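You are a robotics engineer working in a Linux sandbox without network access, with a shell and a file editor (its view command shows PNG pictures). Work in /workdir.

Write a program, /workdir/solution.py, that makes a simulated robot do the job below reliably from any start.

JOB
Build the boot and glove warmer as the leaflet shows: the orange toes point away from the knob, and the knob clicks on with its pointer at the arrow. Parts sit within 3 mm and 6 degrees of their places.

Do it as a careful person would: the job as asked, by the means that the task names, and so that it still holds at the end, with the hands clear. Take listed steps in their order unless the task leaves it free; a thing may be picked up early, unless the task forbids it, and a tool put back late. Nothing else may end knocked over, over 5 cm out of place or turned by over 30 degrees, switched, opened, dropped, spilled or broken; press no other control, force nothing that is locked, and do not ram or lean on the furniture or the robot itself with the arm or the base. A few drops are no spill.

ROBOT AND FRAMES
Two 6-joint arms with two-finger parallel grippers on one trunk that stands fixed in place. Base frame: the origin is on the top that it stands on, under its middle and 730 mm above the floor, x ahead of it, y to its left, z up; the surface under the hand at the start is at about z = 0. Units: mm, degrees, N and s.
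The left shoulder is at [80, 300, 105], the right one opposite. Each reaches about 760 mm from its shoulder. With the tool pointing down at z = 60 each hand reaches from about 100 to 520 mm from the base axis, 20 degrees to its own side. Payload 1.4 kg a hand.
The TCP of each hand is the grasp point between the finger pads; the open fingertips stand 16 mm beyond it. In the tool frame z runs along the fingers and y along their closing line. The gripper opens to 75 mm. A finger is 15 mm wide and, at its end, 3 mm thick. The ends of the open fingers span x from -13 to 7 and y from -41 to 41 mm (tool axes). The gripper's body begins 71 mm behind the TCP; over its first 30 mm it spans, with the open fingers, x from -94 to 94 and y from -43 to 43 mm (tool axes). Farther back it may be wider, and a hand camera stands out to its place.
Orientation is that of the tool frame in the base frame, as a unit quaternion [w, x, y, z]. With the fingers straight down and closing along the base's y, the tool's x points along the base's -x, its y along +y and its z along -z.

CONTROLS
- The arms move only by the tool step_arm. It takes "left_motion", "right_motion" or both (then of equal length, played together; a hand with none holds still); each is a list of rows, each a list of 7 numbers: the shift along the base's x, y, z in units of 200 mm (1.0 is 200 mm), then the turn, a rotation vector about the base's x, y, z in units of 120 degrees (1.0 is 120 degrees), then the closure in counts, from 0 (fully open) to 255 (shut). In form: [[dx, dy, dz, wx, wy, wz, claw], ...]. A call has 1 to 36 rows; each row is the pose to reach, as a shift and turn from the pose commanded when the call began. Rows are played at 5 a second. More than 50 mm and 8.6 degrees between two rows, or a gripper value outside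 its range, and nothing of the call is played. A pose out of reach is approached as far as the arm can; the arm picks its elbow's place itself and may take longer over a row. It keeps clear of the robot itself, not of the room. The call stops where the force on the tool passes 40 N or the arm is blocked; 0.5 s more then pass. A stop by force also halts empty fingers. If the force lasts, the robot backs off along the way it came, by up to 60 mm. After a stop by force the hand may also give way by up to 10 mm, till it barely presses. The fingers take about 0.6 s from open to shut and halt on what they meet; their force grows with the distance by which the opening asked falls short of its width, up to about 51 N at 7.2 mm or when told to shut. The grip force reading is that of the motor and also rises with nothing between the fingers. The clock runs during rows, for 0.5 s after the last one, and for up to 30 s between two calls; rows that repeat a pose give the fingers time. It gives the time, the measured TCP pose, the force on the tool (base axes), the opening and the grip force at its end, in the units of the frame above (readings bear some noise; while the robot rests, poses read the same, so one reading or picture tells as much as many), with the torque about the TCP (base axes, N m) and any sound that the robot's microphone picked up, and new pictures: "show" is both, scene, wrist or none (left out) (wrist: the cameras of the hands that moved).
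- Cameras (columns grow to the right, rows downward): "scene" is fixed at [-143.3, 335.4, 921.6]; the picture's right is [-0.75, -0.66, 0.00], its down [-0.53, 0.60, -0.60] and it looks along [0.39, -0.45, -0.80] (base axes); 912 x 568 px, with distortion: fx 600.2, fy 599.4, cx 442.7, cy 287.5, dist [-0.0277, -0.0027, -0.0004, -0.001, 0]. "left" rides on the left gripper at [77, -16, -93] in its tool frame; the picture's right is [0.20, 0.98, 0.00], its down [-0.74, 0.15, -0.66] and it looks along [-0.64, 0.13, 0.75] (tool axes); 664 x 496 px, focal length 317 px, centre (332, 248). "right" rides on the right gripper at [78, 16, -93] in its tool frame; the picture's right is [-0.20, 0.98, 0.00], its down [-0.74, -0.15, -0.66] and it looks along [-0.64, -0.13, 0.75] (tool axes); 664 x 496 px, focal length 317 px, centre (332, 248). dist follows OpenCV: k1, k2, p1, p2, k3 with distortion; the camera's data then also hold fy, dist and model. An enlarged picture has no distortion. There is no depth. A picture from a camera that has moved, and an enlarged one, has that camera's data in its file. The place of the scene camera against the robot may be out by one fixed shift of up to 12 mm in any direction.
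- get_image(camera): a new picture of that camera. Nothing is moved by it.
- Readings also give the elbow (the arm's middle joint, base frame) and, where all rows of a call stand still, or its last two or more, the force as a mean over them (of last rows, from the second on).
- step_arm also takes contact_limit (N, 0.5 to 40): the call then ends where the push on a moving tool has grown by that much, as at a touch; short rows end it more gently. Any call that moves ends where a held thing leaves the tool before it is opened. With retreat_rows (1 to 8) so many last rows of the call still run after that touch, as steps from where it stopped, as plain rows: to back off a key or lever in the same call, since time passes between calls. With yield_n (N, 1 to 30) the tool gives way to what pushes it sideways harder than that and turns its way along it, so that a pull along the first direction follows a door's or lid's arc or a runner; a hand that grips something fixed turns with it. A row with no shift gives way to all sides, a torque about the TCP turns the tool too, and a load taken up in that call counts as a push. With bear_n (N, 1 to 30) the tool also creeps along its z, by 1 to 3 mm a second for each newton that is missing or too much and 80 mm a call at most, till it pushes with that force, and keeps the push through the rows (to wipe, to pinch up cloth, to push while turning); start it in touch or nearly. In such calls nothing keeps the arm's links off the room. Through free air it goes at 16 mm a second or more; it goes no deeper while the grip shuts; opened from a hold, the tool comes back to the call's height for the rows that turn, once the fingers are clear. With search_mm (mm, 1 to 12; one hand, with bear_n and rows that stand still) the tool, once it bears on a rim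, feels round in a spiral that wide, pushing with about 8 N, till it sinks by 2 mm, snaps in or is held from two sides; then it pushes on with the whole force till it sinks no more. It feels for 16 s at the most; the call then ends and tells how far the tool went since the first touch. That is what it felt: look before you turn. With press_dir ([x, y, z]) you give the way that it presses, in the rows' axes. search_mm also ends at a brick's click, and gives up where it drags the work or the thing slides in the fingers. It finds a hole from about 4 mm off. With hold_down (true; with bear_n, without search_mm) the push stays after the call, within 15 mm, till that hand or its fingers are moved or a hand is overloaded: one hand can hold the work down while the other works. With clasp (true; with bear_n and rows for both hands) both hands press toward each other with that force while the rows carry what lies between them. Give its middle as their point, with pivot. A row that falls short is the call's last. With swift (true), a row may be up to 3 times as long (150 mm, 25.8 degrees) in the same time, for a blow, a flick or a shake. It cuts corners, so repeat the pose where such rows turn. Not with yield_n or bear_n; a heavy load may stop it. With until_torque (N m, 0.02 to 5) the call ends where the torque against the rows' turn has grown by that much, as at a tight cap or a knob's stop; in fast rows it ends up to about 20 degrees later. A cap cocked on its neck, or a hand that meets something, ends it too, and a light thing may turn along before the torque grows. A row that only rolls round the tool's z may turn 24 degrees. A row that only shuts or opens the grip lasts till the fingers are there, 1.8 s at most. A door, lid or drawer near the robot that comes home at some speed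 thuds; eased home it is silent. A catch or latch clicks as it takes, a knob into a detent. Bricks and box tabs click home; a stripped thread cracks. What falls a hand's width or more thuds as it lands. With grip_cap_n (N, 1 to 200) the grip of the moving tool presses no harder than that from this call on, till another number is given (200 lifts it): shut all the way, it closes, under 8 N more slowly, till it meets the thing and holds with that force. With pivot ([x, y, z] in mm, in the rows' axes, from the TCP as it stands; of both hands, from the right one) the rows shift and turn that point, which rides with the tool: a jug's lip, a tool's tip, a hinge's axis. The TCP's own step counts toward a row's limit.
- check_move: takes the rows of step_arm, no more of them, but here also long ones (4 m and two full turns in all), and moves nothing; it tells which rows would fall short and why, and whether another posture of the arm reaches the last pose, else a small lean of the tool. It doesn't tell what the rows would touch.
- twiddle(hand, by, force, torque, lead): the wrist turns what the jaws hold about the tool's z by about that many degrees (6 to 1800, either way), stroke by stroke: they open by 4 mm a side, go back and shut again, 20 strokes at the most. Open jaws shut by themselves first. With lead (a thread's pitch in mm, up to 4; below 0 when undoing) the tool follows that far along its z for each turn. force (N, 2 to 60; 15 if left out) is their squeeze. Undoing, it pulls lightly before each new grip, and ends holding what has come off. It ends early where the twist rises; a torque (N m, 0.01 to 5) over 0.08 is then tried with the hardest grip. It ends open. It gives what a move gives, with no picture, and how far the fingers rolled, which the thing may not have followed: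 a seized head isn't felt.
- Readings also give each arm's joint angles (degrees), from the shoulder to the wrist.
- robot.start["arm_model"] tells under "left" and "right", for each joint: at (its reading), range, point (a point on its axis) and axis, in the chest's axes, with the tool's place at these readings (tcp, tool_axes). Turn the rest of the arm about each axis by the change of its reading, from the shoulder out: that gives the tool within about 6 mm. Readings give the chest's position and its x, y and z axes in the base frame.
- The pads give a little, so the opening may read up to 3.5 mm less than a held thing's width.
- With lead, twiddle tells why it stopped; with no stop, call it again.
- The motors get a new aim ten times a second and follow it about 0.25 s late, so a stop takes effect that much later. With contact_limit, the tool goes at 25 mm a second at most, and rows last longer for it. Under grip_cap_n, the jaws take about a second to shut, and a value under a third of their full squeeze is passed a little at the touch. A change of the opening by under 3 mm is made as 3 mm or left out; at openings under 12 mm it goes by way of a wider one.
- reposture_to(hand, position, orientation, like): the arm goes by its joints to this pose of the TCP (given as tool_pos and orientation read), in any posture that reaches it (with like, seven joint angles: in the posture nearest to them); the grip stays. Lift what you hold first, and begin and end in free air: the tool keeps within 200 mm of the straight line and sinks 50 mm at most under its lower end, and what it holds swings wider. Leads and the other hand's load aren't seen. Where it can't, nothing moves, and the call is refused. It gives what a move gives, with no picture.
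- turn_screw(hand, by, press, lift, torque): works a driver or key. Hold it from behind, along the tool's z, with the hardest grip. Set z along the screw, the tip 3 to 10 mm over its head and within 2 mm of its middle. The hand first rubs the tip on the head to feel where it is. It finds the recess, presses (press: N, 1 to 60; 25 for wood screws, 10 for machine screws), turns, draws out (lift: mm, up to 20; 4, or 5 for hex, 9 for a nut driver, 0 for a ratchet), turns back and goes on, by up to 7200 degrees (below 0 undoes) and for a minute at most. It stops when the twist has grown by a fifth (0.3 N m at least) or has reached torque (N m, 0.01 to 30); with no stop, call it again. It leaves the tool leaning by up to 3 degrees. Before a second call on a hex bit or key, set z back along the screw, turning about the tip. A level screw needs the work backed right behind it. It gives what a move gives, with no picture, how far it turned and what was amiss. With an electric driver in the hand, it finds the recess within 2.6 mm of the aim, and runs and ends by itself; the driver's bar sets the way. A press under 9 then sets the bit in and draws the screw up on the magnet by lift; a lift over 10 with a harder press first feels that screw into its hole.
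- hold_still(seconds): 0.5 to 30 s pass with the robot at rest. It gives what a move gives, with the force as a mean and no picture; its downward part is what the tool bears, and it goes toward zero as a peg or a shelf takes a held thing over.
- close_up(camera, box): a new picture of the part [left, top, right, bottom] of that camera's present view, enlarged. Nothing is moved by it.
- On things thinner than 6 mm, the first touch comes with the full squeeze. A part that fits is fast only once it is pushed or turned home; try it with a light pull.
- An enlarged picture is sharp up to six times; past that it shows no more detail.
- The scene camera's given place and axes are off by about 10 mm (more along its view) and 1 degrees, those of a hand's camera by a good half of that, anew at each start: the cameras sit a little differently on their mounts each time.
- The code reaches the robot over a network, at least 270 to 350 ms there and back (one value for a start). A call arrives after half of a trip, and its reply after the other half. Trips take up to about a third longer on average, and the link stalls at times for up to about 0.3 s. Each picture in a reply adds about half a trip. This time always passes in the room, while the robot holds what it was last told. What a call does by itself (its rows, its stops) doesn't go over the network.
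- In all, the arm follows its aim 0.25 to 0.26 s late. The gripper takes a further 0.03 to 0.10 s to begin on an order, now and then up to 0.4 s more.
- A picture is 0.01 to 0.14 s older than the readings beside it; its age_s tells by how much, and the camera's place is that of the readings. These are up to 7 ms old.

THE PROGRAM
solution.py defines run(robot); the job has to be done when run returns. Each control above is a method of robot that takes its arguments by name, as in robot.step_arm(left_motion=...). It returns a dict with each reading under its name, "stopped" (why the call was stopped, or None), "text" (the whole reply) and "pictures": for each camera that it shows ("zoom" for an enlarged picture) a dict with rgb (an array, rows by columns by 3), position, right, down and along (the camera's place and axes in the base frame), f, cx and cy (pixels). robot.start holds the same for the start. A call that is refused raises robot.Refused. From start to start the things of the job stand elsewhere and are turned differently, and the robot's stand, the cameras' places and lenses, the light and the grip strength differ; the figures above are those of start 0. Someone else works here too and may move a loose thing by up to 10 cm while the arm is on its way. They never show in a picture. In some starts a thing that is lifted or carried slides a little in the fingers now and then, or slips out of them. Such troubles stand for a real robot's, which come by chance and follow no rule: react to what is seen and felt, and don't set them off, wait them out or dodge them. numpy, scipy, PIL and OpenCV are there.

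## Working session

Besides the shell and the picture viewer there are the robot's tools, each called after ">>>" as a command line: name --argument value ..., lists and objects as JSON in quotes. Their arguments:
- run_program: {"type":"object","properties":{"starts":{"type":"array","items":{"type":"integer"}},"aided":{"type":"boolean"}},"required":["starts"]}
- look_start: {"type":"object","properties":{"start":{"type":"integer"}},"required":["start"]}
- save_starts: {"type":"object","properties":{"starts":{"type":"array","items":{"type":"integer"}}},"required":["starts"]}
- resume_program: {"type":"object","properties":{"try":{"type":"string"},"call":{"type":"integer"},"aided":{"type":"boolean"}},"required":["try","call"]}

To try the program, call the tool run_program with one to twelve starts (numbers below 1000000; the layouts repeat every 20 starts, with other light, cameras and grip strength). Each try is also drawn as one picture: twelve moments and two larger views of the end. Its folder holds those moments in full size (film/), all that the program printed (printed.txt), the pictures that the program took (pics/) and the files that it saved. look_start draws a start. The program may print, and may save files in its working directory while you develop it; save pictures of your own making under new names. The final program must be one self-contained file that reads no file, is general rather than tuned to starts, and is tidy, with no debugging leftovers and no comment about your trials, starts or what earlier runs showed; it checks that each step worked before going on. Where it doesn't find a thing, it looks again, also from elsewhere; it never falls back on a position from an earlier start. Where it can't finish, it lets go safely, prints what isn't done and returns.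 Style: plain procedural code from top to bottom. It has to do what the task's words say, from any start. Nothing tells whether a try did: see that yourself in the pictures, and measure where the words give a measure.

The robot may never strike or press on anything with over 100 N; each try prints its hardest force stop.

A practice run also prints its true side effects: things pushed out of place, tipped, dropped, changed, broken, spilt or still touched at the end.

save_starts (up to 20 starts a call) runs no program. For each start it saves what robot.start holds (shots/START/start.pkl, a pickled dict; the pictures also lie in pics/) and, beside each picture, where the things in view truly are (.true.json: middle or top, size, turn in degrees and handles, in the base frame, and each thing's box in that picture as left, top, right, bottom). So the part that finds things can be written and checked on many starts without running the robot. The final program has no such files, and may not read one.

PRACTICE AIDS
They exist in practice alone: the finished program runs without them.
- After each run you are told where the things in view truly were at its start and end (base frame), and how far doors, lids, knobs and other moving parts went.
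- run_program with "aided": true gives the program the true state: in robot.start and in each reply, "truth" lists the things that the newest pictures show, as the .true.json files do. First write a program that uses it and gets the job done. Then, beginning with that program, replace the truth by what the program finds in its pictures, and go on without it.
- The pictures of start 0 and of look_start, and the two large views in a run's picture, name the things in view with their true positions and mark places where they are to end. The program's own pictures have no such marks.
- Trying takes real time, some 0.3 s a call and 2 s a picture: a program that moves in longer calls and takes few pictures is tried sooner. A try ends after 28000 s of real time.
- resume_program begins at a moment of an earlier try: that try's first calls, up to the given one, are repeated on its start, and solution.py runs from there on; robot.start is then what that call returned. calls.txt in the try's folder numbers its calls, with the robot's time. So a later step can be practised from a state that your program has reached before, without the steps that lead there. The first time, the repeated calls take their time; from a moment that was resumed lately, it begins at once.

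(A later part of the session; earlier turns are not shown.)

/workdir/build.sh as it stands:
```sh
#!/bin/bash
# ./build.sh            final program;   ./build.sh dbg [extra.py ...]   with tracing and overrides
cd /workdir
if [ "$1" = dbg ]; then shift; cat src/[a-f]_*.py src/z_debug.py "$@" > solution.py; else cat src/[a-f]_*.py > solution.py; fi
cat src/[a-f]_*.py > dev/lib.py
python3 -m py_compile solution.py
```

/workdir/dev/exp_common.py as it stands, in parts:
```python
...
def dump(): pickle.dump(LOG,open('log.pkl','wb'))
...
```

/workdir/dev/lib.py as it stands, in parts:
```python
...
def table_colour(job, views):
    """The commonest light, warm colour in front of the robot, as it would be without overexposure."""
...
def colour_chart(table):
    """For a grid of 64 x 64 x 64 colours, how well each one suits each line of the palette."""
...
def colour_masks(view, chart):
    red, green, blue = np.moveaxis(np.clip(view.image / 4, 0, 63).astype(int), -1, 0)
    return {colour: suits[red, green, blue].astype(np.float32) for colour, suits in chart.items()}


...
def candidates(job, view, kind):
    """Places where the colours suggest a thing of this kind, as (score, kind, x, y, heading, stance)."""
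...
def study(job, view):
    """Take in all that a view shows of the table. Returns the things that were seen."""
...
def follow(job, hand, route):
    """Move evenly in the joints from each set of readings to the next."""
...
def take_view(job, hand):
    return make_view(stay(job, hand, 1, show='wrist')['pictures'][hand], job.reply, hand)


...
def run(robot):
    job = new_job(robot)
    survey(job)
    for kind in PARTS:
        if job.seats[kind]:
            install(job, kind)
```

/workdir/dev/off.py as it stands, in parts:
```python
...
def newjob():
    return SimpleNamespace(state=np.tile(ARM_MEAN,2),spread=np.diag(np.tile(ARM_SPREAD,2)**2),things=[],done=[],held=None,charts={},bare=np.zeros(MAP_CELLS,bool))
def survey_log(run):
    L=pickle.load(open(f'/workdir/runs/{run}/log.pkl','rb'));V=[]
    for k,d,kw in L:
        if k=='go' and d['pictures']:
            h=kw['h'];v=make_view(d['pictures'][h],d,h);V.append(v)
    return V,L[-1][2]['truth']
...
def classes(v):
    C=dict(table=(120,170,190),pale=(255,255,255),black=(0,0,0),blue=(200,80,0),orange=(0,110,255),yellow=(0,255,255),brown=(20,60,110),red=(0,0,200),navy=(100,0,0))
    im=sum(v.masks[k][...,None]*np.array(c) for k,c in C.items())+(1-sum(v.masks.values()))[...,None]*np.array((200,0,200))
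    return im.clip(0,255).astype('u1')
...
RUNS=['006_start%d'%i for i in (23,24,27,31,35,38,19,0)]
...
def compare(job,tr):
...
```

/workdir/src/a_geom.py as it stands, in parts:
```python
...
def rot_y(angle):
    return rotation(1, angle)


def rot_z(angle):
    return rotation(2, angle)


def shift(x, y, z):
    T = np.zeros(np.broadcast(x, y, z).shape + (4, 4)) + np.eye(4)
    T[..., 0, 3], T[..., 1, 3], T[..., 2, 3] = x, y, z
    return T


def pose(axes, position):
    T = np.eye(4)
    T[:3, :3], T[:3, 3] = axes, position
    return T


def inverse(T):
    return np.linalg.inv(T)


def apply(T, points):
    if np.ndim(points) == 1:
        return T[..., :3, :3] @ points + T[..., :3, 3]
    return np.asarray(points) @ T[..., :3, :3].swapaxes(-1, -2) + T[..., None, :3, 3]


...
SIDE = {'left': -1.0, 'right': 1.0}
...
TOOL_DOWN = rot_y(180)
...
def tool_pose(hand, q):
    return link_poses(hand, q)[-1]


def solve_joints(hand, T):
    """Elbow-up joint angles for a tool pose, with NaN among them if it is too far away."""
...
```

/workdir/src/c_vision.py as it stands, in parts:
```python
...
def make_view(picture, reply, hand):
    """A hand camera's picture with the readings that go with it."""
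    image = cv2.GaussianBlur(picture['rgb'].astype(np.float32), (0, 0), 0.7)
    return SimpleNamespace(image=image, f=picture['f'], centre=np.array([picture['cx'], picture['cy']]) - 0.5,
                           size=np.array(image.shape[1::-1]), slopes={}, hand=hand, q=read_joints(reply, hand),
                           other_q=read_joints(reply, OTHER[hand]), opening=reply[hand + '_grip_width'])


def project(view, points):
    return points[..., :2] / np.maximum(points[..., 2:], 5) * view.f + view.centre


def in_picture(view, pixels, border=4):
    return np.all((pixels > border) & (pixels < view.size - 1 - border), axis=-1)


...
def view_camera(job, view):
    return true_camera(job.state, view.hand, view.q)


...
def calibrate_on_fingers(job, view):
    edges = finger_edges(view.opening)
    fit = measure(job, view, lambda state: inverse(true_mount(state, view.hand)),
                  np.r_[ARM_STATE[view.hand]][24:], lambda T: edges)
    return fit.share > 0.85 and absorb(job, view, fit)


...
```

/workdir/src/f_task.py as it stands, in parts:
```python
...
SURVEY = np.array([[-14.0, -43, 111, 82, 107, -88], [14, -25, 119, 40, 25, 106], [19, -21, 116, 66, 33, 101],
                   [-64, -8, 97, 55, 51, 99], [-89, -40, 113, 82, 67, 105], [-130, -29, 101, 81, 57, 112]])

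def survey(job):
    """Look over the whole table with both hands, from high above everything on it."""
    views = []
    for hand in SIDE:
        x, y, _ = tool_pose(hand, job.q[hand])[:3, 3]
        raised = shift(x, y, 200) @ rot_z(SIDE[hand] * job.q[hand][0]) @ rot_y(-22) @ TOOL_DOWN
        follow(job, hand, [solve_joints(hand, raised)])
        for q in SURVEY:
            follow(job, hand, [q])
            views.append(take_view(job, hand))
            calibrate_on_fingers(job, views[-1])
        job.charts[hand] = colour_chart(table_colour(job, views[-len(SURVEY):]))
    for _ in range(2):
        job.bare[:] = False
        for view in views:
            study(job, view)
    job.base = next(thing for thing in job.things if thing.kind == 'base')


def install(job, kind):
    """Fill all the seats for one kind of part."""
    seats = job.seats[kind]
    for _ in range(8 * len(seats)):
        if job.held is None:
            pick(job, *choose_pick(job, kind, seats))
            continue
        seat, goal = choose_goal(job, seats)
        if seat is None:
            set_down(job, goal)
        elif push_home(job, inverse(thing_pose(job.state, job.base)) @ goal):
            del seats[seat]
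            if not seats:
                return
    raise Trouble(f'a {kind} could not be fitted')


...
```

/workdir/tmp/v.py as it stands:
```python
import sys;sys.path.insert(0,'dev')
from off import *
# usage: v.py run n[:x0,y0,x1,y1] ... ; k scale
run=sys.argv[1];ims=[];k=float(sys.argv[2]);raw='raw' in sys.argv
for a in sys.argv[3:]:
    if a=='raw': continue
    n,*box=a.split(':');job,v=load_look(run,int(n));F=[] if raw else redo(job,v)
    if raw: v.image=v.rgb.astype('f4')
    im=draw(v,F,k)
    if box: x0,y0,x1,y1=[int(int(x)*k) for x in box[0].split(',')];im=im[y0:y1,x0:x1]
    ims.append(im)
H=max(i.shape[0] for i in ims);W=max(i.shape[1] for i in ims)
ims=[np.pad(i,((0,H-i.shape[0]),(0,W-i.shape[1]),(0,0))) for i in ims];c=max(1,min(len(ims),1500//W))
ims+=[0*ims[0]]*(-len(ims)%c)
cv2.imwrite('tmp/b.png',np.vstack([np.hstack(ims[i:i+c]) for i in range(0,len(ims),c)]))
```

```bash
cd /workdir && grep -n "TRIAL" runs/009_start19/trace.txt; sed -n 1,110p runs/009_start19/trace.txt | cut -c1-230 | tail -75
```

```text
85:TRIAL plain [0 0] before [ 0.8  0.2 46. ] read [ 0.7  0.6 40.3] seen [ 0.7  0.7 41. ] --
98:TRIAL plain [0 0] before [-0.   0.2 42.1] read [ 0.1  0.  40.9] seen [ 0.7  0.3 41.3] --
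111:TRIAL plain [0 0] before [ 0.2 -1.5 42.5] read [-0.5 -1.7 33. ] seen [ 0.  -3.4 33.3] IN
124:TRIAL plain [0 0] before [ 1.5 -0.7 44. ] read [ 0.7 -1.1 33.1] seen [ 0.3 -3.7 32.5] IN
137:TRIAL plain [0 0] before [ 0.1  0.4 42.7] read [-0.4 -0.5 33.9] seen [-0.1 -3.2 34.7] --
150:TRIAL plain [0 0] before [-0.1  1.  42.3] read [-0.5 -1.  32.8] seen [ 0.2 -4.1 33.1] IN
163:TRIAL plain [0 0] before [ 0.9  0.8 42. ] read [ 1.5 -0.1 32.7] seen [ 0.2 -4.  33.4] IN
176:TRIAL plain [0 0] before [ 0.6  1.8 40.3] read [ 0.7 -0.7 32.8] seen [ 0.6 -4.2 32.7] IN
189:TRIAL plain [0 0] before [-0.   1.2 41.2] read [ 0.7 -0.8 32.6] seen [ 0.3 -4.4 32.9] IN
202:TRIAL plain [0 0] before [ 0.   1.1 42.2] read [-0.  -1.  33.9] seen [ 0.1 -3.8 34.1] --
215:TRIAL search4 [-0.1  1.8] before [ 0.1  4.1 42.1] read [-0.6  2.2 38.4] seen [-0.1  3.  39.3] --
228:TRIAL search7 [-0.5  1.7] before [-1.6 -3.1 37.2] read [-0.5 -1.5  1.9] seen [-0.  -2.1  1. ] IN
247:TRIAL tilt [ 0.7 -1.7] before [ 2.6 -5.6 45. ] read [ 2.3 -5.7 40.7] seen [ 2.2 -6.  40.7] --
266:TRIAL tilt [-1.5 -1.1] before [ 1.3 -6.6 28. ] read [ 0.6 -5.  20.6] seen [  2.  -11.   22.4] IN
279:TRIAL search4 [-0.2 -1.8] before [-1.1 -1.  43.3] read [ 0.3 -1.8  1.7] seen [ 0.  -1.8  1.3] IN
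292:TRIAL search7 [0.7 1.7] before [ 1.   1.4 46.9] read [-0.2 -3.1 39.6] seen [ 3.  -1.7 40.3] --
311:TRIAL tilt [1.7 0.6] before [-4.5  5.2 46.7] read [-4.3  4.8 43.5] seen [-4.7  5.1 42.9] --
330:TRIAL tilt [-1.  -1.5] before [-3.  -8.8 45.4] read [-1.7 -8.2 40.7] seen [-3.  -9.4 40.7] --
343:TRIAL search4 [-1.7 -0.7] before [-0.4  1.8 39.4] read [-0.5  1.  39. ] seen [-0.1  1.8 39.5] --
356:TRIAL search7 [1.1 1.5] before [-0.4  1.5 39.8] read [-1.4 -2.2 17. ] seen [ 3.2 -6.8 16. ] IN
375:TRIAL tilt [-1.6  0.7] before [-0.3  4.7 36.7] read [-0.5  3.9 39.7] seen [-0.9  4.4 39.6] --
394:TRIAL tilt [-1.6  0.8] before [-0.4  3.3 36.5] read [-0.3  3.1 39.8] seen [-0.9  3.  39.5] --
THING base [245.1  -2.4  -0.4] 
THING filter [217.2 213.1  93.2] 
THING knob [ 296.7 -299.     8.5] 
THING boot nozzle [-21.3 161.9 321.4] 
THING long tube [389.2 146.9   0. ] 
THING long tube [406.5  74.4   0. ] 
missing {}
CHOOSE_PICK c28 filter
  (0.0s)
PICK c28 filter left at [217.2 213.1  93.2] tilt 12
  c29 t72.8 r n21 [  58.9 -594.9  229.8]  F [-0.4  1.8 -1.9] w 74.9   
  c30 t76.9 l n16 [249.2 414.3 210.1]  F [-0.9  0.6  0.7] w 34.2   
  c31 t80.9 l n16 [217.  213.2 123.5]  F [ 1.  -0.3  1.3] w 34.2   
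  c32 t81.9 l n1 [216.9 213.2 123.5]  F [-0.3 -0.1  0.2] w 34.2   
 LOOK 13 0.3s seen ['ba', 'sh', 'gl', 'fi', 'lo', 'lo'] shares 0.84/279 0.00/0 0.96/53 0.68/26 0.88/127 0.93/68 0.95/80 play [-0.12 -0.04  0.08 -0.02 -0.27  0.01] unsure []
   base [245.   -2.   -0.3] est-true [-10.   -2.    1.9] true [255.0, 0.0, 39.0] yaw -90.0 tilt 0
  c33 t83.4 l n1 [217.8 212.5 105.4]  F [-0.2  0.5  1.4] w 34.2   
  c34 t84.4 l n1 [217.8 212.4 105.5]  F [0.3 0.7 0.1] w 34.2   
 LOOK 14 0.3s seen ['ba', 'sh', 'gl', 'fi', 'lo', 'lo'] shares 0.86/278 0.00/0 0.96/50 0.67/24 0.87/125 0.85/55 0.97/74 play [-0.01 -0.03  0.06 -0.04 -0.11 -0.05] unsure []
   base [245.   -1.7  -0.2] est-true [-10.   -1.7   1.9] true [255.0, 0.0, 39.0] yaw -90.0 tilt 0
  c35 t86.2 l n3 [217.3 211.6  66.6]  F [ 0.6 -1.2  1.5] w 34.2   
  c36 t87.2 l n1 [217.3 211.6  66.6]  F [-0.6  0.   0.3] w 34.2   
 LOOK 15 0.2s seen ['ba', 'sh', 'fi', 'lo', 'lo'] shares 0.87/218 0.00/0 1.00/29 0.68/13 0.85/109 0.95/38 0.83/43 play [-0.01 -0.03  0.03 -0.02 -0.06 -0.07] unsure []
   base [245.   -1.5  -0.2] est-true [-10.1  -1.5   1.9] true [255.0, 0.0, 39.0] yaw -90.0 tilt 0
  c37 t89.6 l n5 [217.6 211.9  66.5]  F [ 0.7 -0.3  1.3] w 11.0   
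  c38 t91.4 l n5 [217.8 211.6 122.3] part [-28.  213.3  61.3] F [-0.2  0.3 -1.8] w 11.0   
  c39 t92.5 l n1 [217.3 211.6 122.3] part [-28.5 213.3  61.3] F [-0.1  0.  -1. ] w 11.0   
 LOOK 16 0.2s seen ['ba', 'gl', 'lo', 'lo'] shares 0.93/53 0.89/295 0.00/0 0.00/0 0.69/27 0.89/95 0.90/76 play [ 0.   -0.01  0.03 -0.13 -0.17  0.06] unsure []
   held slip [ 2.  -0.1 -0.9  0.  -1.9 -0.3] in base [-28.4 212.1  61.6] axis [-1.8 -0.1] head 93.5 est-true [-9.8 -1.3  0.5] true [226.0, 212.0, 92.0] yaw 3.0 tilt 0
   base [245.   -1.4  -0.2] est-true [-10.1  -1.4   1.9] true [255.0, 0.0, 39.0] yaw -90.0 tilt 0
CHOOSE_GOAL c39 
  (0.0s)
  c40 t96.5 l n13 [241.5  -4.4 189.3] part [ -3.3  -1.  128.9] F [-2.9  4.9 -4.4] w 11.0   
  c41 t97.7 l n2 [242.9  -4.6 135.8] part [-2.1 -0.8 75.4] F [ 2.9 -2.   1.1] w 11.0   
  c42 t98.7 l n1 [242.5  -4.8 135.7] part [-2.5 -1.  75.3] F [ 0.5 -2.4  0.6] w 11.0   
 LOOK 17 0.3s seen ['ba', 'gl', 'sh', 'sh'] shares 0.98/56 0.88/451 0.76/13 0.83/65 0.97/89 1.00/24 0.00/0 play [ 0.12 -0.16 -0.02  0.37 -0.03  0.04] unsure []
   held slip [ 1.9 -0.2 -0.7  0.4 -1.7  0.3] in base [-5.4 -0.3 84.9] axis [-0.3  0.6] head -1.0 est-true [-10.4   0.1   0.9] true [250.0, -1.0, 115.0] yaw -90.0 tilt 1
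   base [245.1  -0.9   0.1] est-true [-10.   -0.9   1.9] true [255.0, 0.0, 39.0] yaw -90.0 tilt 0
  c44 t101.0 l n3 [239.4  -1.7 129.3] part [-5.8  0.9 68.6] F [-0.5 -0.5 -0.3] w 11.0   
  c45 t102.0 l n1 [239.1  -1.9 129.3] part [-6.1  0.7 68.6] F [-0.3 -0.3  0.6] w 11.0   
 LOOK 18 0.3s seen ['ba', 'gl', 'sh'] shares 0.98/56 0.88/421 0.00/0 0.76/60 0.97/88 1.00/20 0.00/0 play [ 0.13 -0.11 -0.02  0.21 -0.08 -0.01] unsure ['short tube']
   held slip [ 1.6 -0.2 -0.2  0.3 -1.5  0.3] in base [-6.1 -0.3 68.2] axis [-0.2  0.2] head -0.6 est-true [-11.1   0.1   0.2] true [250.0, -1.0, 99.0] yaw -90.0 tilt 2
   base [245.2  -0.7   0.1] est-true [-9.9 -0.7  1.9] true [255.0, 0.0, 39.0] yaw -90.0 tilt 0
  c46 t103.9 l n3 [242.1  -2.1 127.1] part [-3.2  0.2 66. ] F [ 0.4 -0.7  1.7] w 11.0   
  c47 t106.3 l n8 [241.8  -1.3 121.4] part [-3.3  0.6 60.3] F [ 1.  -1.7  6.9] w 11.0 bear_n=6  
  c48 t107.3 l n1 [241.9  -1.3 121.4] part [-3.2  0.6 60.3] F [ 0.7 -1.   5.9] w 11.0   
 LOOK 19 0.3s seen ['ba', 'gl', 'sh', 'sh'] shares 1.00/57 0.88/400 0.00/0 0.68/50 0.98/87 1.00/21 0.00/0 play [ 0.1  -0.13 -0.04  0.24 -0.01  0.04] unsure []
   held slip [ 1.6 -0.2 -0.2  0.3 -1.6  0.4] in base [-3.3  0.7 61. ] axis [-0.3  0.5] head 0.0 est-true [-10.2   0.5   0. ] true [252.0, 0.0, 92.0] yaw -89.0 tilt 1
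   base [245.3  -0.5   0.1] est-true [-9.8 -0.5  1.9] true [255.0, 0.0, 39.0] yaw -90.0 tilt 0
TRIAL plain [0 0] before [ 0.8  0.2 46. ] read [ 0.7  0.6 40.3] seen [ 0.7  0.7 41. ] --
  c49 t108.8 l n1 [241.8  -0.9 122.3] part [-3.3  0.6 61.2] F [-2.2  1.3  0.6] w 11.0   
  c50 t109.8 l n1 [241.2  -2.1 123.4] part [-4.3  0.2 62.3] F [ 0.6  0.6 -1.3] w 11.0   
  c51 t110.8 l n1 [242.   -1.8 123.2] part [-3.6  0.5 62.1] F [0.4 1.2 0. ] w 11.0   
 LOOK 20 0.3s seen ['ba', 'gl', 'sh', 'sh'] shares 1.00/57 0.90/420 0.00/0 0.76/60 0.98/88 1.00/21 0.00/0 play [ 0.04 -0.05  0.    0.15 -0.03 -0.02] unsure []
   held slip [ 1.6 -0.2 -0.2  0.3 -1.6  0.4] in base [-3.3  0.5 61.5] axis [ 0.1 -0.2] head 0.0 est-true [-10.9   0.    0.5] true [253.0, 0.0, 92.0] yaw -89.0 tilt 2
   base [245.3  -0.4   0.1] est-true [-9.7 -0.4  1.9] true [255.0, 0.0, 39.0] yaw -90.0 tilt 0
  c52 t112.2 l n1 [241.7  -2.1 123.2] part [-4.   0.2 62.1] F [-0.6  1.3 -0.7] w 11.0   
  c53 t114.7 l n8 [241.4  -1.8 122.1] part [-3.9  0.  60.9] F [ 0.1 -1.2  5.8] w 11.0 bear_n=6  
  c54 t115.7 l n1 [241.4  -1.8 122.1] part [-3.9  0.  60.9] F [ 1.  -1.7  4.8] w 11.0   
 LOOK 21 0.3s seen ['ba', 'gl', 'sh', 'sh'] shares 1.00/57 0.90/411 0.00/0 0.78/59 0.98/87 0.95/21 0.00/0 play [-0.05 -0.06 -0.01  0.13 -0.02  0.01] unsure []
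   held slip [ 1.6 -0.2 -0.3  0.3 -1.5  0.4] in base [-3.3  0.3 61.3] axis [-0.1  0.1] head 0.2 est-true [-11.1   0.2   0.3] true [253.0, 0.0, 92.0] yaw -89.0 tilt 2
   base [245.3  -0.3   0. ] est-true [-9.8 -0.3  1.9] true [255.0, 0.0, 39.0] yaw -90.0 tilt 0
TRIAL plain [0 0] before [-0.   0.2 42.1] read [ 0.1  0.  40.9] seen [ 0.7  0.3 41.3] --
  c55 t117.1 l n1 [242.4  -1.3 122.5] part [-3.   0.5 61.5] F [-0.6  1.6  0.6] w 11.0   
  c56 t118.2 l n1 [242.3  -0.4 123.8] part [-3.4  1.6 62.8] F [-2.5  4.5 -2.1] w 11.0   
  c57 t119.2 l n1 [241.5  -0.8 123.6] part [-4.2  1.3 62.6] F [-1.8  1.9 -1. ] w 11.0   
 LOOK 22 0.3s seen ['ba', 'gl', 'sh'] shares 1.00/57 0.88/403 0.00/0 0.71/56 0.97/87 1.00/20 0.00/0 play [ 0.01 -0.06 -0.02  0.04 -0.05  0.01] unsure ['short tube']
   held slip [ 1.6 -0.2 -0.3  0.2 -1.5  0.4] in base [-4.2  0.5 62.7] axis [ 0.2 -0.1] head -0.1 est-true [-9.9 -0.7  0.7] true [251.0, 1.0, 93.0] yaw -90.0 tilt 2
   base [245.3  -0.2  -0. ] est-true [-9.8 -0.2  1.9] true [255.0, 0.0, 39.0] yaw -90.0 tilt 0
  c58 t120.6 l n1 [241.7  -3.3 123.5] part [-3.8 -1.5 62.5] F [ 0.4  0.2 -0.1] w 11.0   
  c59 t123.0 l n8 [241.1  -3.4 113.9] part [-4.5 -1.7 53. ] F [ 0.9 -1.6  5.1] w 11.0 bear_n=6  
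  c60 t124.0 l n1 [241.1  -3.4 113.9] part [-4.5 -1.7 53. ] F [ 1.6 -2.6  5.2] w 11.0   
 LOOK 23 0.3s seen ['ba', 'gl', 'sh'] shares 0.86/49 0.88/389 0.00/0 0.72/52 0.96/72 1.00/18 0.00/0 play [-0.03 -0.06 -0.02  0.03 -0.04  0.01] unsure ['short tube']
   held slip [ 1.5 -0.1 -0.5  0.  -3.2  0.6] in base [-4.  -3.4 53.3] axis [-0.   1.9] head -0.2 est-true [-9.7 -1.5  1.3] true [251.0, -1.0, 83.0] yaw -90.0 tilt 2
   base [245.3  -0.1  -0. ] est-true [-9.7 -0.1  1.9] true [255.0, 0.0, 39.0] yaw -90.0 tilt 0
```

View /workdir/start0/pics/000_scene.png

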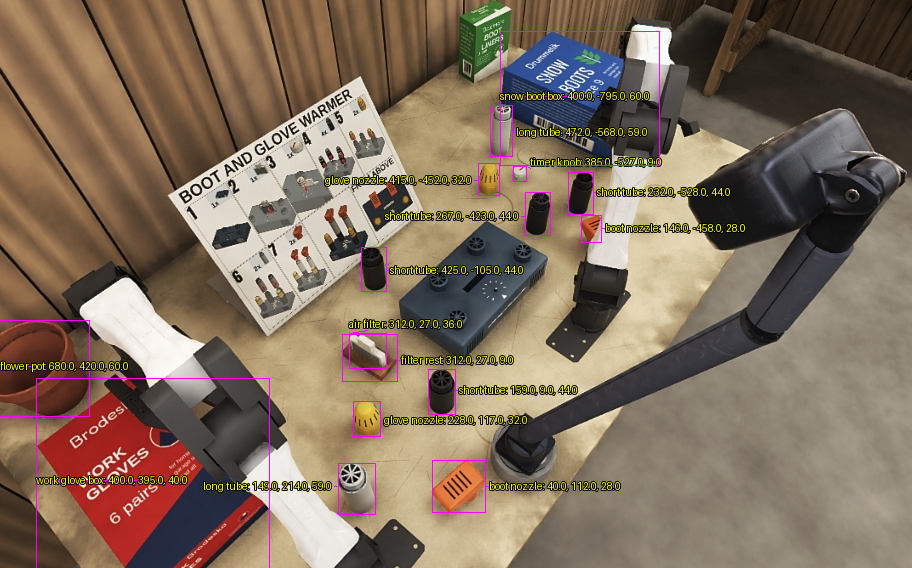

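```bash
cd /workdir && python3 tmp/v.py 009_start19 2.2 22:170,60,500,330 23:170,60,500,330 raw && cp tmp/b.png tmp/a.png; sed -n 110,300p runs/009_start19/trace.txt | grep -v "^   base\| LOOK" | cut -c1-260 | sed -n '1,12p;72,150p'
```

```text
TRIAL plain [0 0] before [ 0.2 -1.5 42.5] read [-0.5 -1.7 33. ] seen [ 0.  -3.4 33.3] IN
  c61 t125.7 l n2 [241.1  -3.4 116.2] part [-4.5 -3.1 55.5] F [-2.3  5.4 -4.5] w 11.0   
  c62 t127.0 l n2 [241.   -0.5 130.2] part [-4.4  1.1 69.4] F [-1.9  5.  -2.6] w 11.0   
  c63 t128.0 l n1 [241.2  -0.4 130.4] part [-4.2  1.2 69.6] F [-0.4  1.1 -1.2] w 11.0   
   held slip [ 1.8 -0.2 -0.4  0.2 -1.7  0.4] in base [-4.1  3.1 69.3] axis [ 0.2 -1.3] head 0.3 est-true [-9.7  0.4  1.3] true [251.0, 2.0, 99.0] yaw -89.0 tilt 3
  c64 t130.1 l n4 [242.9  -2.8 124.9] part [-2.5 -0.7 64. ] F [ 0.1 -0.6  0.2] w 11.0   
  c65 t132.5 l n8 [241.9  -2.6 114.1] part [-3.3 -1.1 53.1] F [ 0.8 -0.8  3.9] w 11.0 bear_n=6  
  c66 t133.6 l n1 [241.9  -2.6 114.1] part [-3.3 -1.1 53.1] F [-0.7 -0.8  2.3] w 11.0   
   held slip [ 1.2 -0.1  0.3 -0.2 -2.9  0.9] in base [-3.7 -3.7 52.5] axis [-0.8  1.5] head -0.2 est-true [-9.8 -1.8  0.5] true [251.0, -1.0, 83.0] yaw -89.0 tilt 2
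TRIAL plain [0 0] before [ 1.5 -0.7 44. ] read [ 0.7 -1.1 33.1] seen [ 0.3 -3.7 32.5] IN
  c67 t135.3 l n2 [240.9  -3.3 116.9] part [-4.2 -3.2 55.4] F [-3.   4.2 -4.9] w 11.0   
  c68 t136.5 l n2 [241.5  -0.  130.7] part [-3.6  0.7 69.2] F [-2.5  3.9 -2.9] w 11.0   
   held slip [ 1.6 -0.2 -0.4  0.2 -1.4  0.5] in base [-4.1  3.  59.3] axis [-0.7 -1.1] head 0.0 est-true [-9.8  0.3  1.3] true [251.0, 3.0, 89.0] yaw -90.0 tilt 3
TRIAL search4 [-0.1  1.8] before [ 0.1  4.1 42.1] read [-0.6  2.2 38.4] seen [-0.1  3.  39.3] --
  c109 t217.5 l n1 [241.1   1.1 120.4] part [-4.   3.  59.6] F [-2.2  3.5  4.2] w 11.0   
  c110 t218.5 l n1 [242.    0.2 120.4] part [-3.8  2.1 59.6] F [-0.7  2.6  2.9] w 11.0   
  c111 t219.6 l n1 [242.    0.2 120.4] part [-3.8  2.1 59.6] F [-0.5  1.   3. ] w 11.0   
   held slip [ 1.5 -0.1 -0.3  0.2 -1.3  0.4] in base [-4.7  1.6 59. ] axis [ 0.1 -1.2] head 0.0 est-true [-10.   -0.1   1. ] true [251.0, 2.0, 89.0] yaw -90.0 tilt 3
  c112 t221.5 l n3 [240.8  -3.2 118.1] part [-5.6 -3.1 57.2] F [ 3.  -3.4  3.5] w 11.0   
  c113 t228.9 l n5 [241.2  -0.7  82.9] part [-4.5 -1.5 21.9] F [-1.6  0.1 -1.3] w 11.0 bear_n=10 search_mm=7 stopped in row 5 (left hand): it sank and bears again, or is held from two sides; the commanded pose is now th the left tool went since the first touch
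  c114 t230.2 l n1 [241.1  -0.8  82.8] part [-4.7 -1.6 21.8] F [-1.6  0.9 -0.2] w 11.0   
   held slip [ 1.5 -0.1 -0.3  0.2 -1.3  0.4] in base [-4.  -2.1 21. ] axis [-0.1  1.3] head -0.0 est-true [-9.4 -0.3 -0. ] true [251.0, 0.0, 52.0] yaw -90.0 tilt 1
TRIAL search7 [-0.5  1.7] before [-1.6 -3.1 37.2] read [-0.5 -1.5  1.9] seen [-0.  -2.1  1. ] IN
  c115 t232.6 l n6 [242.1  -1.4 118.3] part [-4.3 -1.3 57.3] F [-0.5  1.5 -3.4] w 11.0   
  c116 t233.9 l n2 [241.4   1.6 139. ] part [-4.1 -6.9 78.5] F [ 0.5 -1.7  0.6] w 11.0   
  c117 t234.9 l n1 [241.4   1.6 139. ] part [-4.1 -6.9 78.4] F [0.9 0.  0.6] w 11.0   
   held slip [ 1.7 -0.2 -0.7  0.3 -1.2  0.4] in base [-4.7 -5.8 78.7] axis [-0.2  8.3] head 0.1 est-true [-10.    1.9   1.3] true [251.0, -2.0, 108.0] yaw -90.0 tilt 6
  c118 t237.4 l n6 [243.4   3.1 128.7] part [-2.2 -5.1 68.4] F [ 0.2 -1.   0.1] w 11.0   
  c119 t242.0 l n19 [242.9   3.8 124.9] part [-1.8 -5.7 64.7] F [-1.   1.1  5.1] w 11.0 bear_n=5  
  c120 t243.0 l n1 [242.9   3.8 124.9] part [-1.8 -5.7 64.7] F [-1.   1.2  4.3] w 11.0   
   held slip [ 1.7 -0.1 -0.6  0.3 -1.2  0.4] in base [-1.4 -5.6 65. ] axis [-1.2  9.4] head 0.5 est-true [-9.2  0.7  0.6] true [253.0, 0.0, 95.0] yaw -89.0 tilt 8
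  c121 t245.1 l n4 [243.9  -4.3 121.4] part [-1.8 -5.6 60.7] F [-0.8  2.5  5.1] w 11.0 bear_n=5  
  c122 t246.9 l n5 [244.   -4.3 121.4] part [-1.7 -5.7 60.7] F [0.6 0.1 7.9] w 11.0 bear_n=6  
  c123 t247.9 l n1 [244.   -4.3 121.4] part [-1.7 -5.7 60.7] F [-0.2 -1.3  5.9] w 11.0   
   held slip [ 1.6 -0.2 -0.5  0.3 -1.1  0.5] in base [-1.8 -6.  60.7] axis [-0.1  1.8] head -0.1 est-true [-10.1   1.3   0.7] true [254.0, -5.0, 91.0] yaw -90.0 tilt 0
TRIAL tilt [ 0.7 -1.7] before [ 2.6 -5.6 45. ] read [ 2.3 -5.7 40.7] seen [ 2.2 -6.  40.7] --
  c124 t249.4 l n1 [243.4  -4.8 121.8] part [-2.5 -6.3 61. ] F [0.1 0.4 2.5] w 11.0   
  c125 t250.6 l n2 [243.5   2.  124.6] part [-2.3 -4.5 64. ] F [ 1.1 -3.8  3.6] w 11.0   
  c126 t251.6 l n1 [243.5   2.  124.5] part [-2.3 -4.5 63.9] F [ 1.  -1.9  1.4] w 11.0   
   held slip [ 1.6 -0.1 -0.5  0.3 -1.1  0.4] in base [-2.  -4.2 63.5] axis [-0.2  6.4] head 0.1 est-true [-9.4  1.7  0.3] true [253.0, -1.0, 94.0] yaw -90.0 tilt 5
  c127 t253.5 l n3 [241.2   7.1 123.5] part [-4.8 -0.  63. ] F [ 2.2 -3.6  1.4] w 11.0   
  c128 t258.1 l n19 [240.5   6.7 109.4] part [-5.1 -2.2 49. ] F [-1.2  1.4  5.6] w 11.0 bear_n=5  
  c129 t259.1 l n1 [240.5   6.6 109.4] part [-5.  -2.2 49. ] F [0.2 1.1 4.6] w 11.0   
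   held slip [ 0.3  0.1  1.9 -1.2 -3.5  1.4] in base [-2.7 -6.6 48. ] axis [-2.1 10.9] head -0.4 est-true [-8.  -2.3 -0.6] true [250.0, 3.0, 79.0] yaw -90.0 tilt 7
  c130 t261.4 l n5 [242.5  -1.8 103.8] part [-3.4 -4.9 40.9] F [-1.6  3.1  3.1] w 11.0 bear_n=5  
  c131 t263.2 l n5 [242.4  -2.  103.6] part [-3.4 -5.  40.6] F [0.2 0.2 6. ] w 11.0 bear_n=6  
  c132 t264.3 l n1 [242.4  -2.  103.6] part [-3.4 -5.  40.6] F [ 0.2 -1.   5.3] w 11.0   
   held slip [-0.1  0.5  1.3 -1.4 -7.7  1.2] in base [ -2.  -11.   42.4] axis [-0.1  6.1] head -0.0 est-true [-8.3 -5.3  0.2] true [252.0, -1.0, 73.0] yaw -89.0 tilt 3
TRIAL tilt [-1.5 -1.1] before [ 1.3 -6.6 28. ] read [ 0.6 -5.  20.6] seen [  2.  -11.   22.4] IN
  c133 t266.3 l n4 [243.8  -2.4 106.1] part [-2.3 -8.9 44. ] F [-0.4  1.2 -4.6] w 11.0   
  c134 t267.8 l n3 [237.1   7.5 133.9] part [-8.9  7.3 71.7] F [-1.6  3.  -2.2] w 11.0   
  c135 t268.8 l n1 [237.    7.6 134. ] part [-8.9  7.5 71.8] F [ 0.3  0.9 -0.6] w 11.0   
   held slip [ 1.6 -0.1 -0.1  0.2 -1.3  0.6] in base [-11.8  16.3  72.9] axis [ 2.4 -7.8] head 0.9 est-true [-9.8  0.5  0.6] true [245.0, 13.0, 103.0] yaw -89.0 tilt 10
  c136 t271.7 l n8 [240.8  -1.8 124.5] part [-5.1 -1.  63.3] F [-1.2  4.3 -2.6] w 11.0   
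  c137 t279.3 l n5 [241.2  -1.3  82.9] part [-3.7 -1.8 21.7] F [0.  0.1 0.1] w 11.0 bear_n=10 search_mm=4 stopped in row 5 (left hand): it sank and bears again, or is held from two sides; the commanded pose is now th the left tool went since the first touch: [
  c138 t280.3 l n1 [241.2  -1.3  82.8] part [-3.7 -1.8 21.6] F [0.9 0.2 0.7] w 11.0   
   held slip [ 1.6 -0.1 -0.1  0.2 -1.3  0.6] in base [-4.  -1.8 21.3] axis [-0.9  0.5] head 0.1 est-true [-9.7 -0.1  0.3] true [251.0, 0.0, 52.0] yaw -89.0 tilt 2
TRIAL search4 [-0.2 -1.8] before [-1.1 -1.  43.3] read [ 0.3 -1.8  1.7] seen [ 0.  -1.8  1.3] IN
  c139 t282.8 l n6 [240.7  -1.8 117.6] part [-4.9 -1.3 56.3] F [ 2.3 -2.3 -1.9] w 11.0   
  c140 t284.1 l n2 [242.5   1.  135.2] part [-2.7  0.3 73.9] F [-2.7  2.4 -2.7] w 11.0   
  c141 t285.1 l n1 [242.4   1.5 135.3] part [-2.9  0.9 74.1] F [-0.2  0.  -0.5] w 11.0   
   held slip [ 1.6 -0.2 -0.4  0.2 -1.1  0.4] in base [-4.2  1.3 74.2] axis [-0.4  0.3] head 0.0 est-true [-9.6  1.   1.2] true [251.0, 2.0, 104.0] yaw -90.0 tilt 2
  c142 t287.6 l n6 [242.7   1.4 127.9] part [-3.   1.4 66.9] F [ 0.1 -0.4  1. ] w 11.0   
  c143 t305.6 l n5 [238.3  -1.2 120.5] part [-4.2 -3.1 59.6] F [0.7 2.  8.6] w 11.0 bear_n=10 search_mm=7  the left tool went since the first touch: [-1.6, -1.5, -1.0]
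  c144 t306.6 l n1 [238.3  -1.3 120.4] part [-4.2 -3.2 59.5] F [0.8 1.2 7.5] w 11.0   
   held slip [ 1.5 -0.2 -0.3  0.2 -1.   0.5] in base [-1.  -1.7 60.3] axis [-3.6  1.8] head 1.1 est-true [-9.3  0.7  0.2] true [252.0, 0.0, 91.0] yaw -88.0 tilt 4
TRIAL search7 [0.7 1.7] before [ 1.   1.4 46.9] read [-0.2 -3.1 39.6] seen [ 3.  -1.7 40.3] --
  c145 t308.1 l n1 [241.   -0.1 121.5] part [-1.1 -1.7 60.6] F [0.8 2.9 2.8] w 11.0   
  c146 t309.5 l n3 [244.4  -8.3 126.3] part [-1.7 -0.6 66. ] F [-0.2  3.2  0.8] w 11.0   
  c147 t310.5 l n1 [244.4  -8.4 126.4] part [-1.7 -0.7 66.1] F [0.7 1.4 2. ] w 11.0   
   held slip [ 1.5 -0.1 -0.3  0.2 -1.   0.5] in base [-1.1 -2.5 66.1] axis [ 0.2 -6.9] head 0.3 est-true [-9.5  1.4  0.9] true [254.0, -6.0, 96.0] yaw -89.0 tilt 9
  c148 t312.6 l n4 [238.7  -4.  127.1] part [-7.8  4.9 67. ] F [1.2 0.  3.5] w 11.0   
  c149 t317.2 l n19 [238.3  -3.5 126.3] part [-7.8  4.6 66.1] F [ 1.  -0.5  8.1] w 11.0 bear_n=5  
```

View /workdir/tmp/a.png

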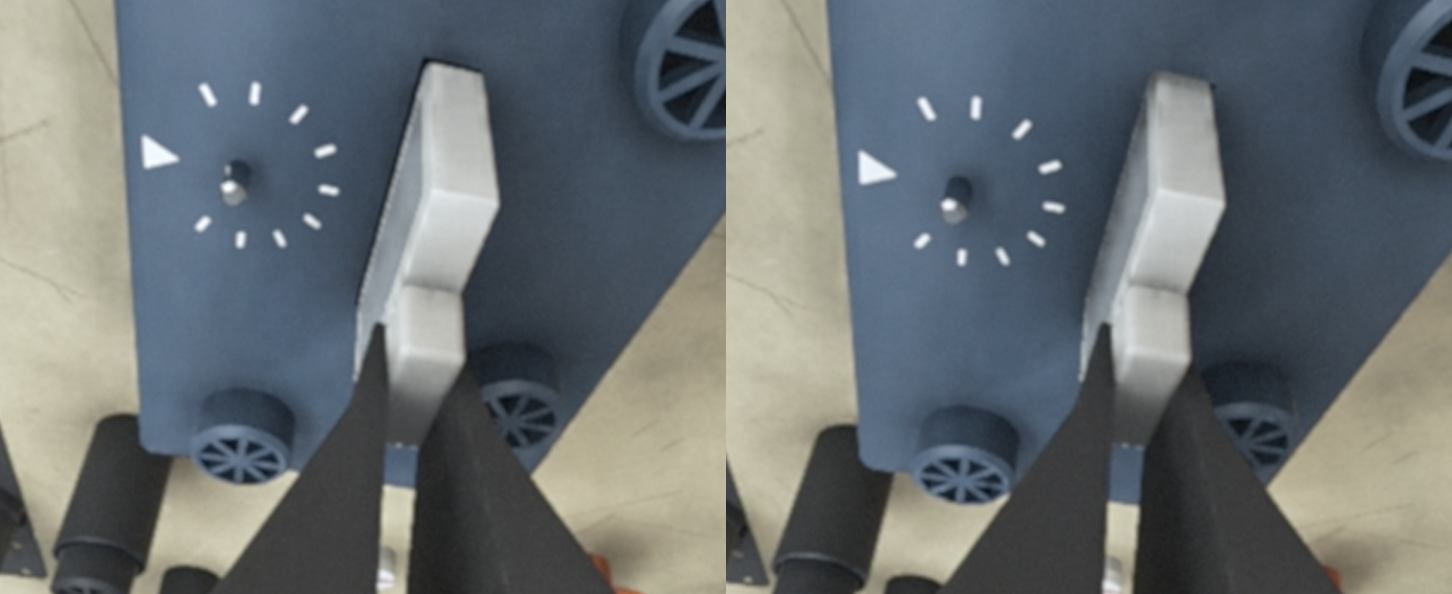

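```bash
cd /workdir && cat tmp/t2.py tmp/p1.py; cat >> dev/off.py <<'EOF'
def layout_truth(n):
    import glob,json
    tr={}
    for f in sorted(glob.glob(f'/workdir/shots/{n%20}/pics/*.true.json')):
        d=json.load(open(f))
        for t in (d if isinstance(d,list) else d['things']): tr[(t['name'],tuple(t['centre']))]=t
    return list(tr.values())
def survey_views(run):
    import os,glob
    n=int(run.split('start')[1])
    if os.path.exists(f'/workdir/runs/{run}/log.pkl'): V,tr=survey_log(run)
    else:
        V=[];tr=[]
        for i in range(1,13):
            d=pickle.load(open(f'/workdir/runs/{run}/look%03d.pkl'%i,'rb'));V.append(make_view(dict(d['picture'],rgb=cv2.imdecode(d['jpg'],1)),d['reply'],d['hand']));tr+=d['reply'].get('truth',[])
    u={}
    for t in tr+layout_truth(n): u.setdefault((t['name'],round(t['centre'][0]/8),round(t['centre'][1]/8)),t)
    out=[]
    for t in u.values():
        if not any(o['name']==t['name'] and np.linalg.norm(np.subtract(o['centre'],t['centre']))<10 for o in out): out.append(t)
    return V,out
EOF
python3 -c "
import json,glob
f=glob.glob('shots/2/pics/*.true.json');print(f);d=json.load(open(f[0]));print(type(d), d.keys() if isinstance(d,dict) else len(d))"; ls shots/2 shots/2/pics
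```

```text
import sys;sys.path.insert(0,'dev')
from off import *
ims=[];J={}
for run in RUNS:
    V,tr=survey_log(run);job=newjob();t0=time.time()
    for h in SIDE:
        W=[v for v in V if v.hand==h]
        for v in W: calibrate_on_fingers(job,v)
        t=table_colour(job,W);job.charts[h]=colour_chart(t);print(t,end='')
    for v in V: study(job,v)
    FITS.clear();job.bare[:]=0
    for v in V: study(job,v)
    print(run,round(time.time()-t0),compare(job,tr))
    J[run]=(job,V,[[f for f in FITS if f.view is v] for v in V]);ims.append(mapim(job))
    for f in FITS: f.model=None
    for v in V: v.slopes={};v.masks=None
    pickle.dump(J[run],open(f'/tmp/{run}.pkl','wb'));J={};FITS.clear()
cv2.imwrite('tmp/a.png',np.vstack([np.hstack(ims[i:i+2]) for i in range(0,8,2)]))
import sys;sys.path.insert(0,'dev')
from off import *
import json,glob
def layout(s):
    T={}
    for x in sorted(glob.glob(f'shots/{s}/pics/*.true.json')):
        for t in json.load(open(x))['things']: T[(t['name'],tuple(t['centre']))]=t
    return list(T.values())
def truth_job(tr):
    job=newjob();job.bare[:]=True;job.random=np.random.default_rng(0);job.q={h:PARKED for h in SIDE}
    for t in tr:
        p=true_part(t)
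        if p is None:
            if t['name']=='leaflet' or 1:
                T=shift(*t['centre'][:2],0)@rot_z(t['yaw']);L=apply(inverse(T),MAP_POINTS.reshape(-1,3)).reshape(MAP_CELLS+(3,))
                job.bare&=~((abs(L[...,0])<t['size'][0]/2+10)&(abs(L[...,1])<t['size'][1]/2+10))
            continue
        if p.kind=='rest': continue
        th=add_thing(job,p.kind,*p.pose[:2,3],heading(p.pose),shift(0,0,REST_FLOOR if p.kind=='filter' else 0),(1,1,1));job.things.append(th)
        if p.kind=='base': job.base=th
    return job
if __name__=='__main__':
  for s in range(20):
    tr=layout(s);print(s,len(tr),sorted(set(t['name'] for t in tr if true_part(t) is None)),{k:v-sum(1 for t in tr if true_part(t) and true_part(t).kind==k) for k,v in NEEDED.items() if v!=sum(1 for t in tr if true_part(t) and true_part(t).kind==k)})
['shots/2/pics/000_scene.true.json', 'shots/2/pics/000_right.true.json', 'shots/2/pics/000_left.true.json']
<class 'dict'> dict_keys(['time_s', 'things'])
shots/2:
pics
start.pkl

shots/2/pics:
000_left.json
000_left.png
000_left.true.json
000_right.json
000_right.png
000_right.true.json
000_scene.json
000_scene.png
000_scene.true.json
```

```bash
cd /workdir && python3 - <<'EOF'
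import re
s=open('src/f_task.py').read()
old=s[s.index('def survey(job):'):s.index('def install(job, kind):')]
new='''def study_survey(job, views):
    """Calibrate on these views and find in them as many of the things as they show."""
    for hand in SIDE:
        own = [view for view in views if view.hand == hand]
        for view in own:
            calibrate_on_fingers(job, view)
        job.charts[hand] = colour_chart(table_colour(job, own))
    for _ in range(2):
        job.bare[:] = False
        for view in views:
            study(job, view)


def survey(job):
    """Look over the whole table with both hands, from high above everything on it."""
    views = []
    for hand in SIDE:
        x, y, _ = tool_pose(hand, job.q[hand])[:3, 3]
        raised = shift(x, y, 200) @ rot_z(SIDE[hand] * job.q[hand][0]) @ rot_y(-22) @ TOOL_DOWN
        follow(job, hand, [solve_joints(hand, raised)])
        for q in SURVEY:
            follow(job, hand, [q])
            views.append(take_view(job, hand))
    study_survey(job, views)
    job.base = next(thing for thing in job.things if thing.kind == 'base')


'''
s=s.replace(old,new);open('src/f_task.py','w').write(s)
EOF
./build.sh dbg; cat > tmp/t7.py <<'EOF'
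import sys;sys.path.insert(0,'dev')
from off import *
import glob,os
from multiprocessing import Pool
cv2.setNumThreads(1)
def one(run):
    V,tr=survey_views(run);job=newjob();t0=time.time()
    lib.study_survey(job,V)
    s='%s %ds %s'%(run,time.time()-t0,compare(job,tr))
    for v in V: v.slopes={};v.masks=None
    pickle.dump((job,V,tr),open(f'/tmp/{run}.pkl','wb'))
    return s
if __name__=='__main__':
    runs=sys.argv[1:] or RUNS+['009_start19','009_start22','009_start26']
    with Pool(2) as p:
        for s in p.imap(one,runs): print(s,flush=True)
EOF
OMP_NUM_THREADS=1 OPENBLAS_NUM_THREADS=1 python3 tmp/t7.py
```

```text
006_start23 12s  sh:9 sh:9 sh:8 sh:8 lo?:8 bo:5/2 gl:5 lo:6 bo:6/-1 gl:8 fi:7/1 MISS[knob [ 281. -669.]] ba:7/-0
006_start24 11s  sh:8 sh:8 sh:10 MISS[short tube [  80. -147.]] lo:9 gl:6 lo:8 bo:9/-1 gl:9 fi:7/-0 kn?:10 ba:8/0 bo:6/1
006_start27 13s  sh:5 sh:5 sh?:2 sh:0 lo:7 bo:6/0 gl:5 lo:2 bo:1/-0 gl:1 fi:4/1 MISS[knob [368.  25.]] ba:4/0
006_start31 12s  sh:5 sh:7 sh:8 sh:7 lo:6 bo:2/2 gl:4 lo:5 bo:4/-1 gl:4 MISS[filter [ 211. -152.]] kn:6 ba:5/0
006_start35 10s  sh:2 sh:2 sh:8 sh:1 lo:3 bo:1/0 gl:2 lo:2 bo:9/1 gl:3 MISS[filter [197. 391.]] MISS[knob [372.  55.]] ba:2/0
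006_start38 10s  sh:5 sh:2 sh:5 sh:7 lo:4 bo:7/-1 gl:3 lo:5 bo:4/0 gl:4 fi:6/0 kn:4 ba:5/0
006_start19 10s  sh:4 sh:9 sh:16 sh:14 lo:8 bo:8/-2 gl:4 lo:10 bo:14/2 gl:10 fi:7/-1 kn:14 ba:11/-1
006_start0 12s  sh:3 sh:4 sh:12 sh:10 lo:3 bo:3/0 gl:1 lo:10 bo:11/1 gl:9 fi:2/2 MISS[knob [ 385. -527.]] ba:5/1
009_start19 10s  sh:6 sh:10 sh:13 sh:12 lo:8 bo:9/-2 gl:6 lo:9 bo:11/2 gl:10 fi:9/-1 kn:11 ba:10/-0
009_start22 10s  sh:1 sh:2 sh:2 sh:2 lo:0 bo:1/1 gl:3 lo:2 bo:3/-1 gl:0 MISS[filter [ 82. 436.]] kn?:2 ba:1/0
009_start26 10s  sh:3 MISS[short tube [  84. -146.]] sh:3 sh:2 lo:1 bo:2/0 gl:2 lo:1 bo:3/1 gl?:2 MISS[filter [162. -15.]] MISS[knob [ 250. -415.]] ba:2/0
```

```bash
cd /workdir && cat > tmp/t8.py <<'EOF'
import sys;sys.path.insert(0,'dev')
from off import *
# usage: run:kind:x:y ...
rows=[]
for a in sys.argv[1:]:
    run,kind,x,y=a.split(':');job,V,tr=pickle.load(open(f'/tmp/{run}.pkl','rb'))
    b=[p for p in map(true_part,tr) if p and p.kind=='base'][0];bt=[t for t in job.things if t.kind=='base'][0]
    c=np.r_[np.array([float(x),float(y)])+job.state[bt.slot][:2]-b.pose[:2,3],20]
    cr=[]
    for i,v in enumerate(V):
        P=apply(inverse(view_camera(job,v)),c);u=project(v,P)
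        if P[2]<30 or not in_picture(v,u,0) or np.linalg.norm(P)>600: continue
        v.masks=colour_masks(v,job.charts[v.hand]);r=int(max(30,60*v.f/np.linalg.norm(P)));o=[]
        for im in (np.clip(v.image,0,255).astype('u1')[...,::-1],classes(v)):
            o.append(cv2.resize(cv2.getRectSubPix(np.ascontiguousarray(im),(2*r,2*r),tuple(map(float,u))),(125,125),interpolation=cv2.INTER_CUBIC))
        o=np.hstack(o);C=[c_ for c_ in candidates(job,v,kind) if np.hypot(c_[2]-c[0],c_[3]-c[1])<30]
        cv2.putText(o,'%d %.0f %s'%(i,np.linalg.norm(P),'%.2f'%max(c_[0] for c_ in C) if C else '-'),(2,12),0,.45,(0,0,255),1);cr.append((np.linalg.norm(P),i,o))
    cr=[o for _,_,o in sorted(cr)][:6];rows.append(np.hstack(cr+[np.zeros((125,250,3),'u1')]*(6-len(cr))))
cv2.imwrite('tmp/a.png',np.vstack(rows))
EOF
python3 tmp/t8.py "006_start23:knob:281:-669" "006_start27:knob:368:25" "006_start35:knob:372:55" "006_start0:knob:385:-527" "009_start26:knob:250:-415" "006_start31:filter:211:-152" "006_start35:filter:197:391" "009_start22:filter:82:436" "009_start26:filter:162:-15" "006_start24:short tube:80:-147" "009_start26:short tube:84:-146"
```

```text
(no output)
```

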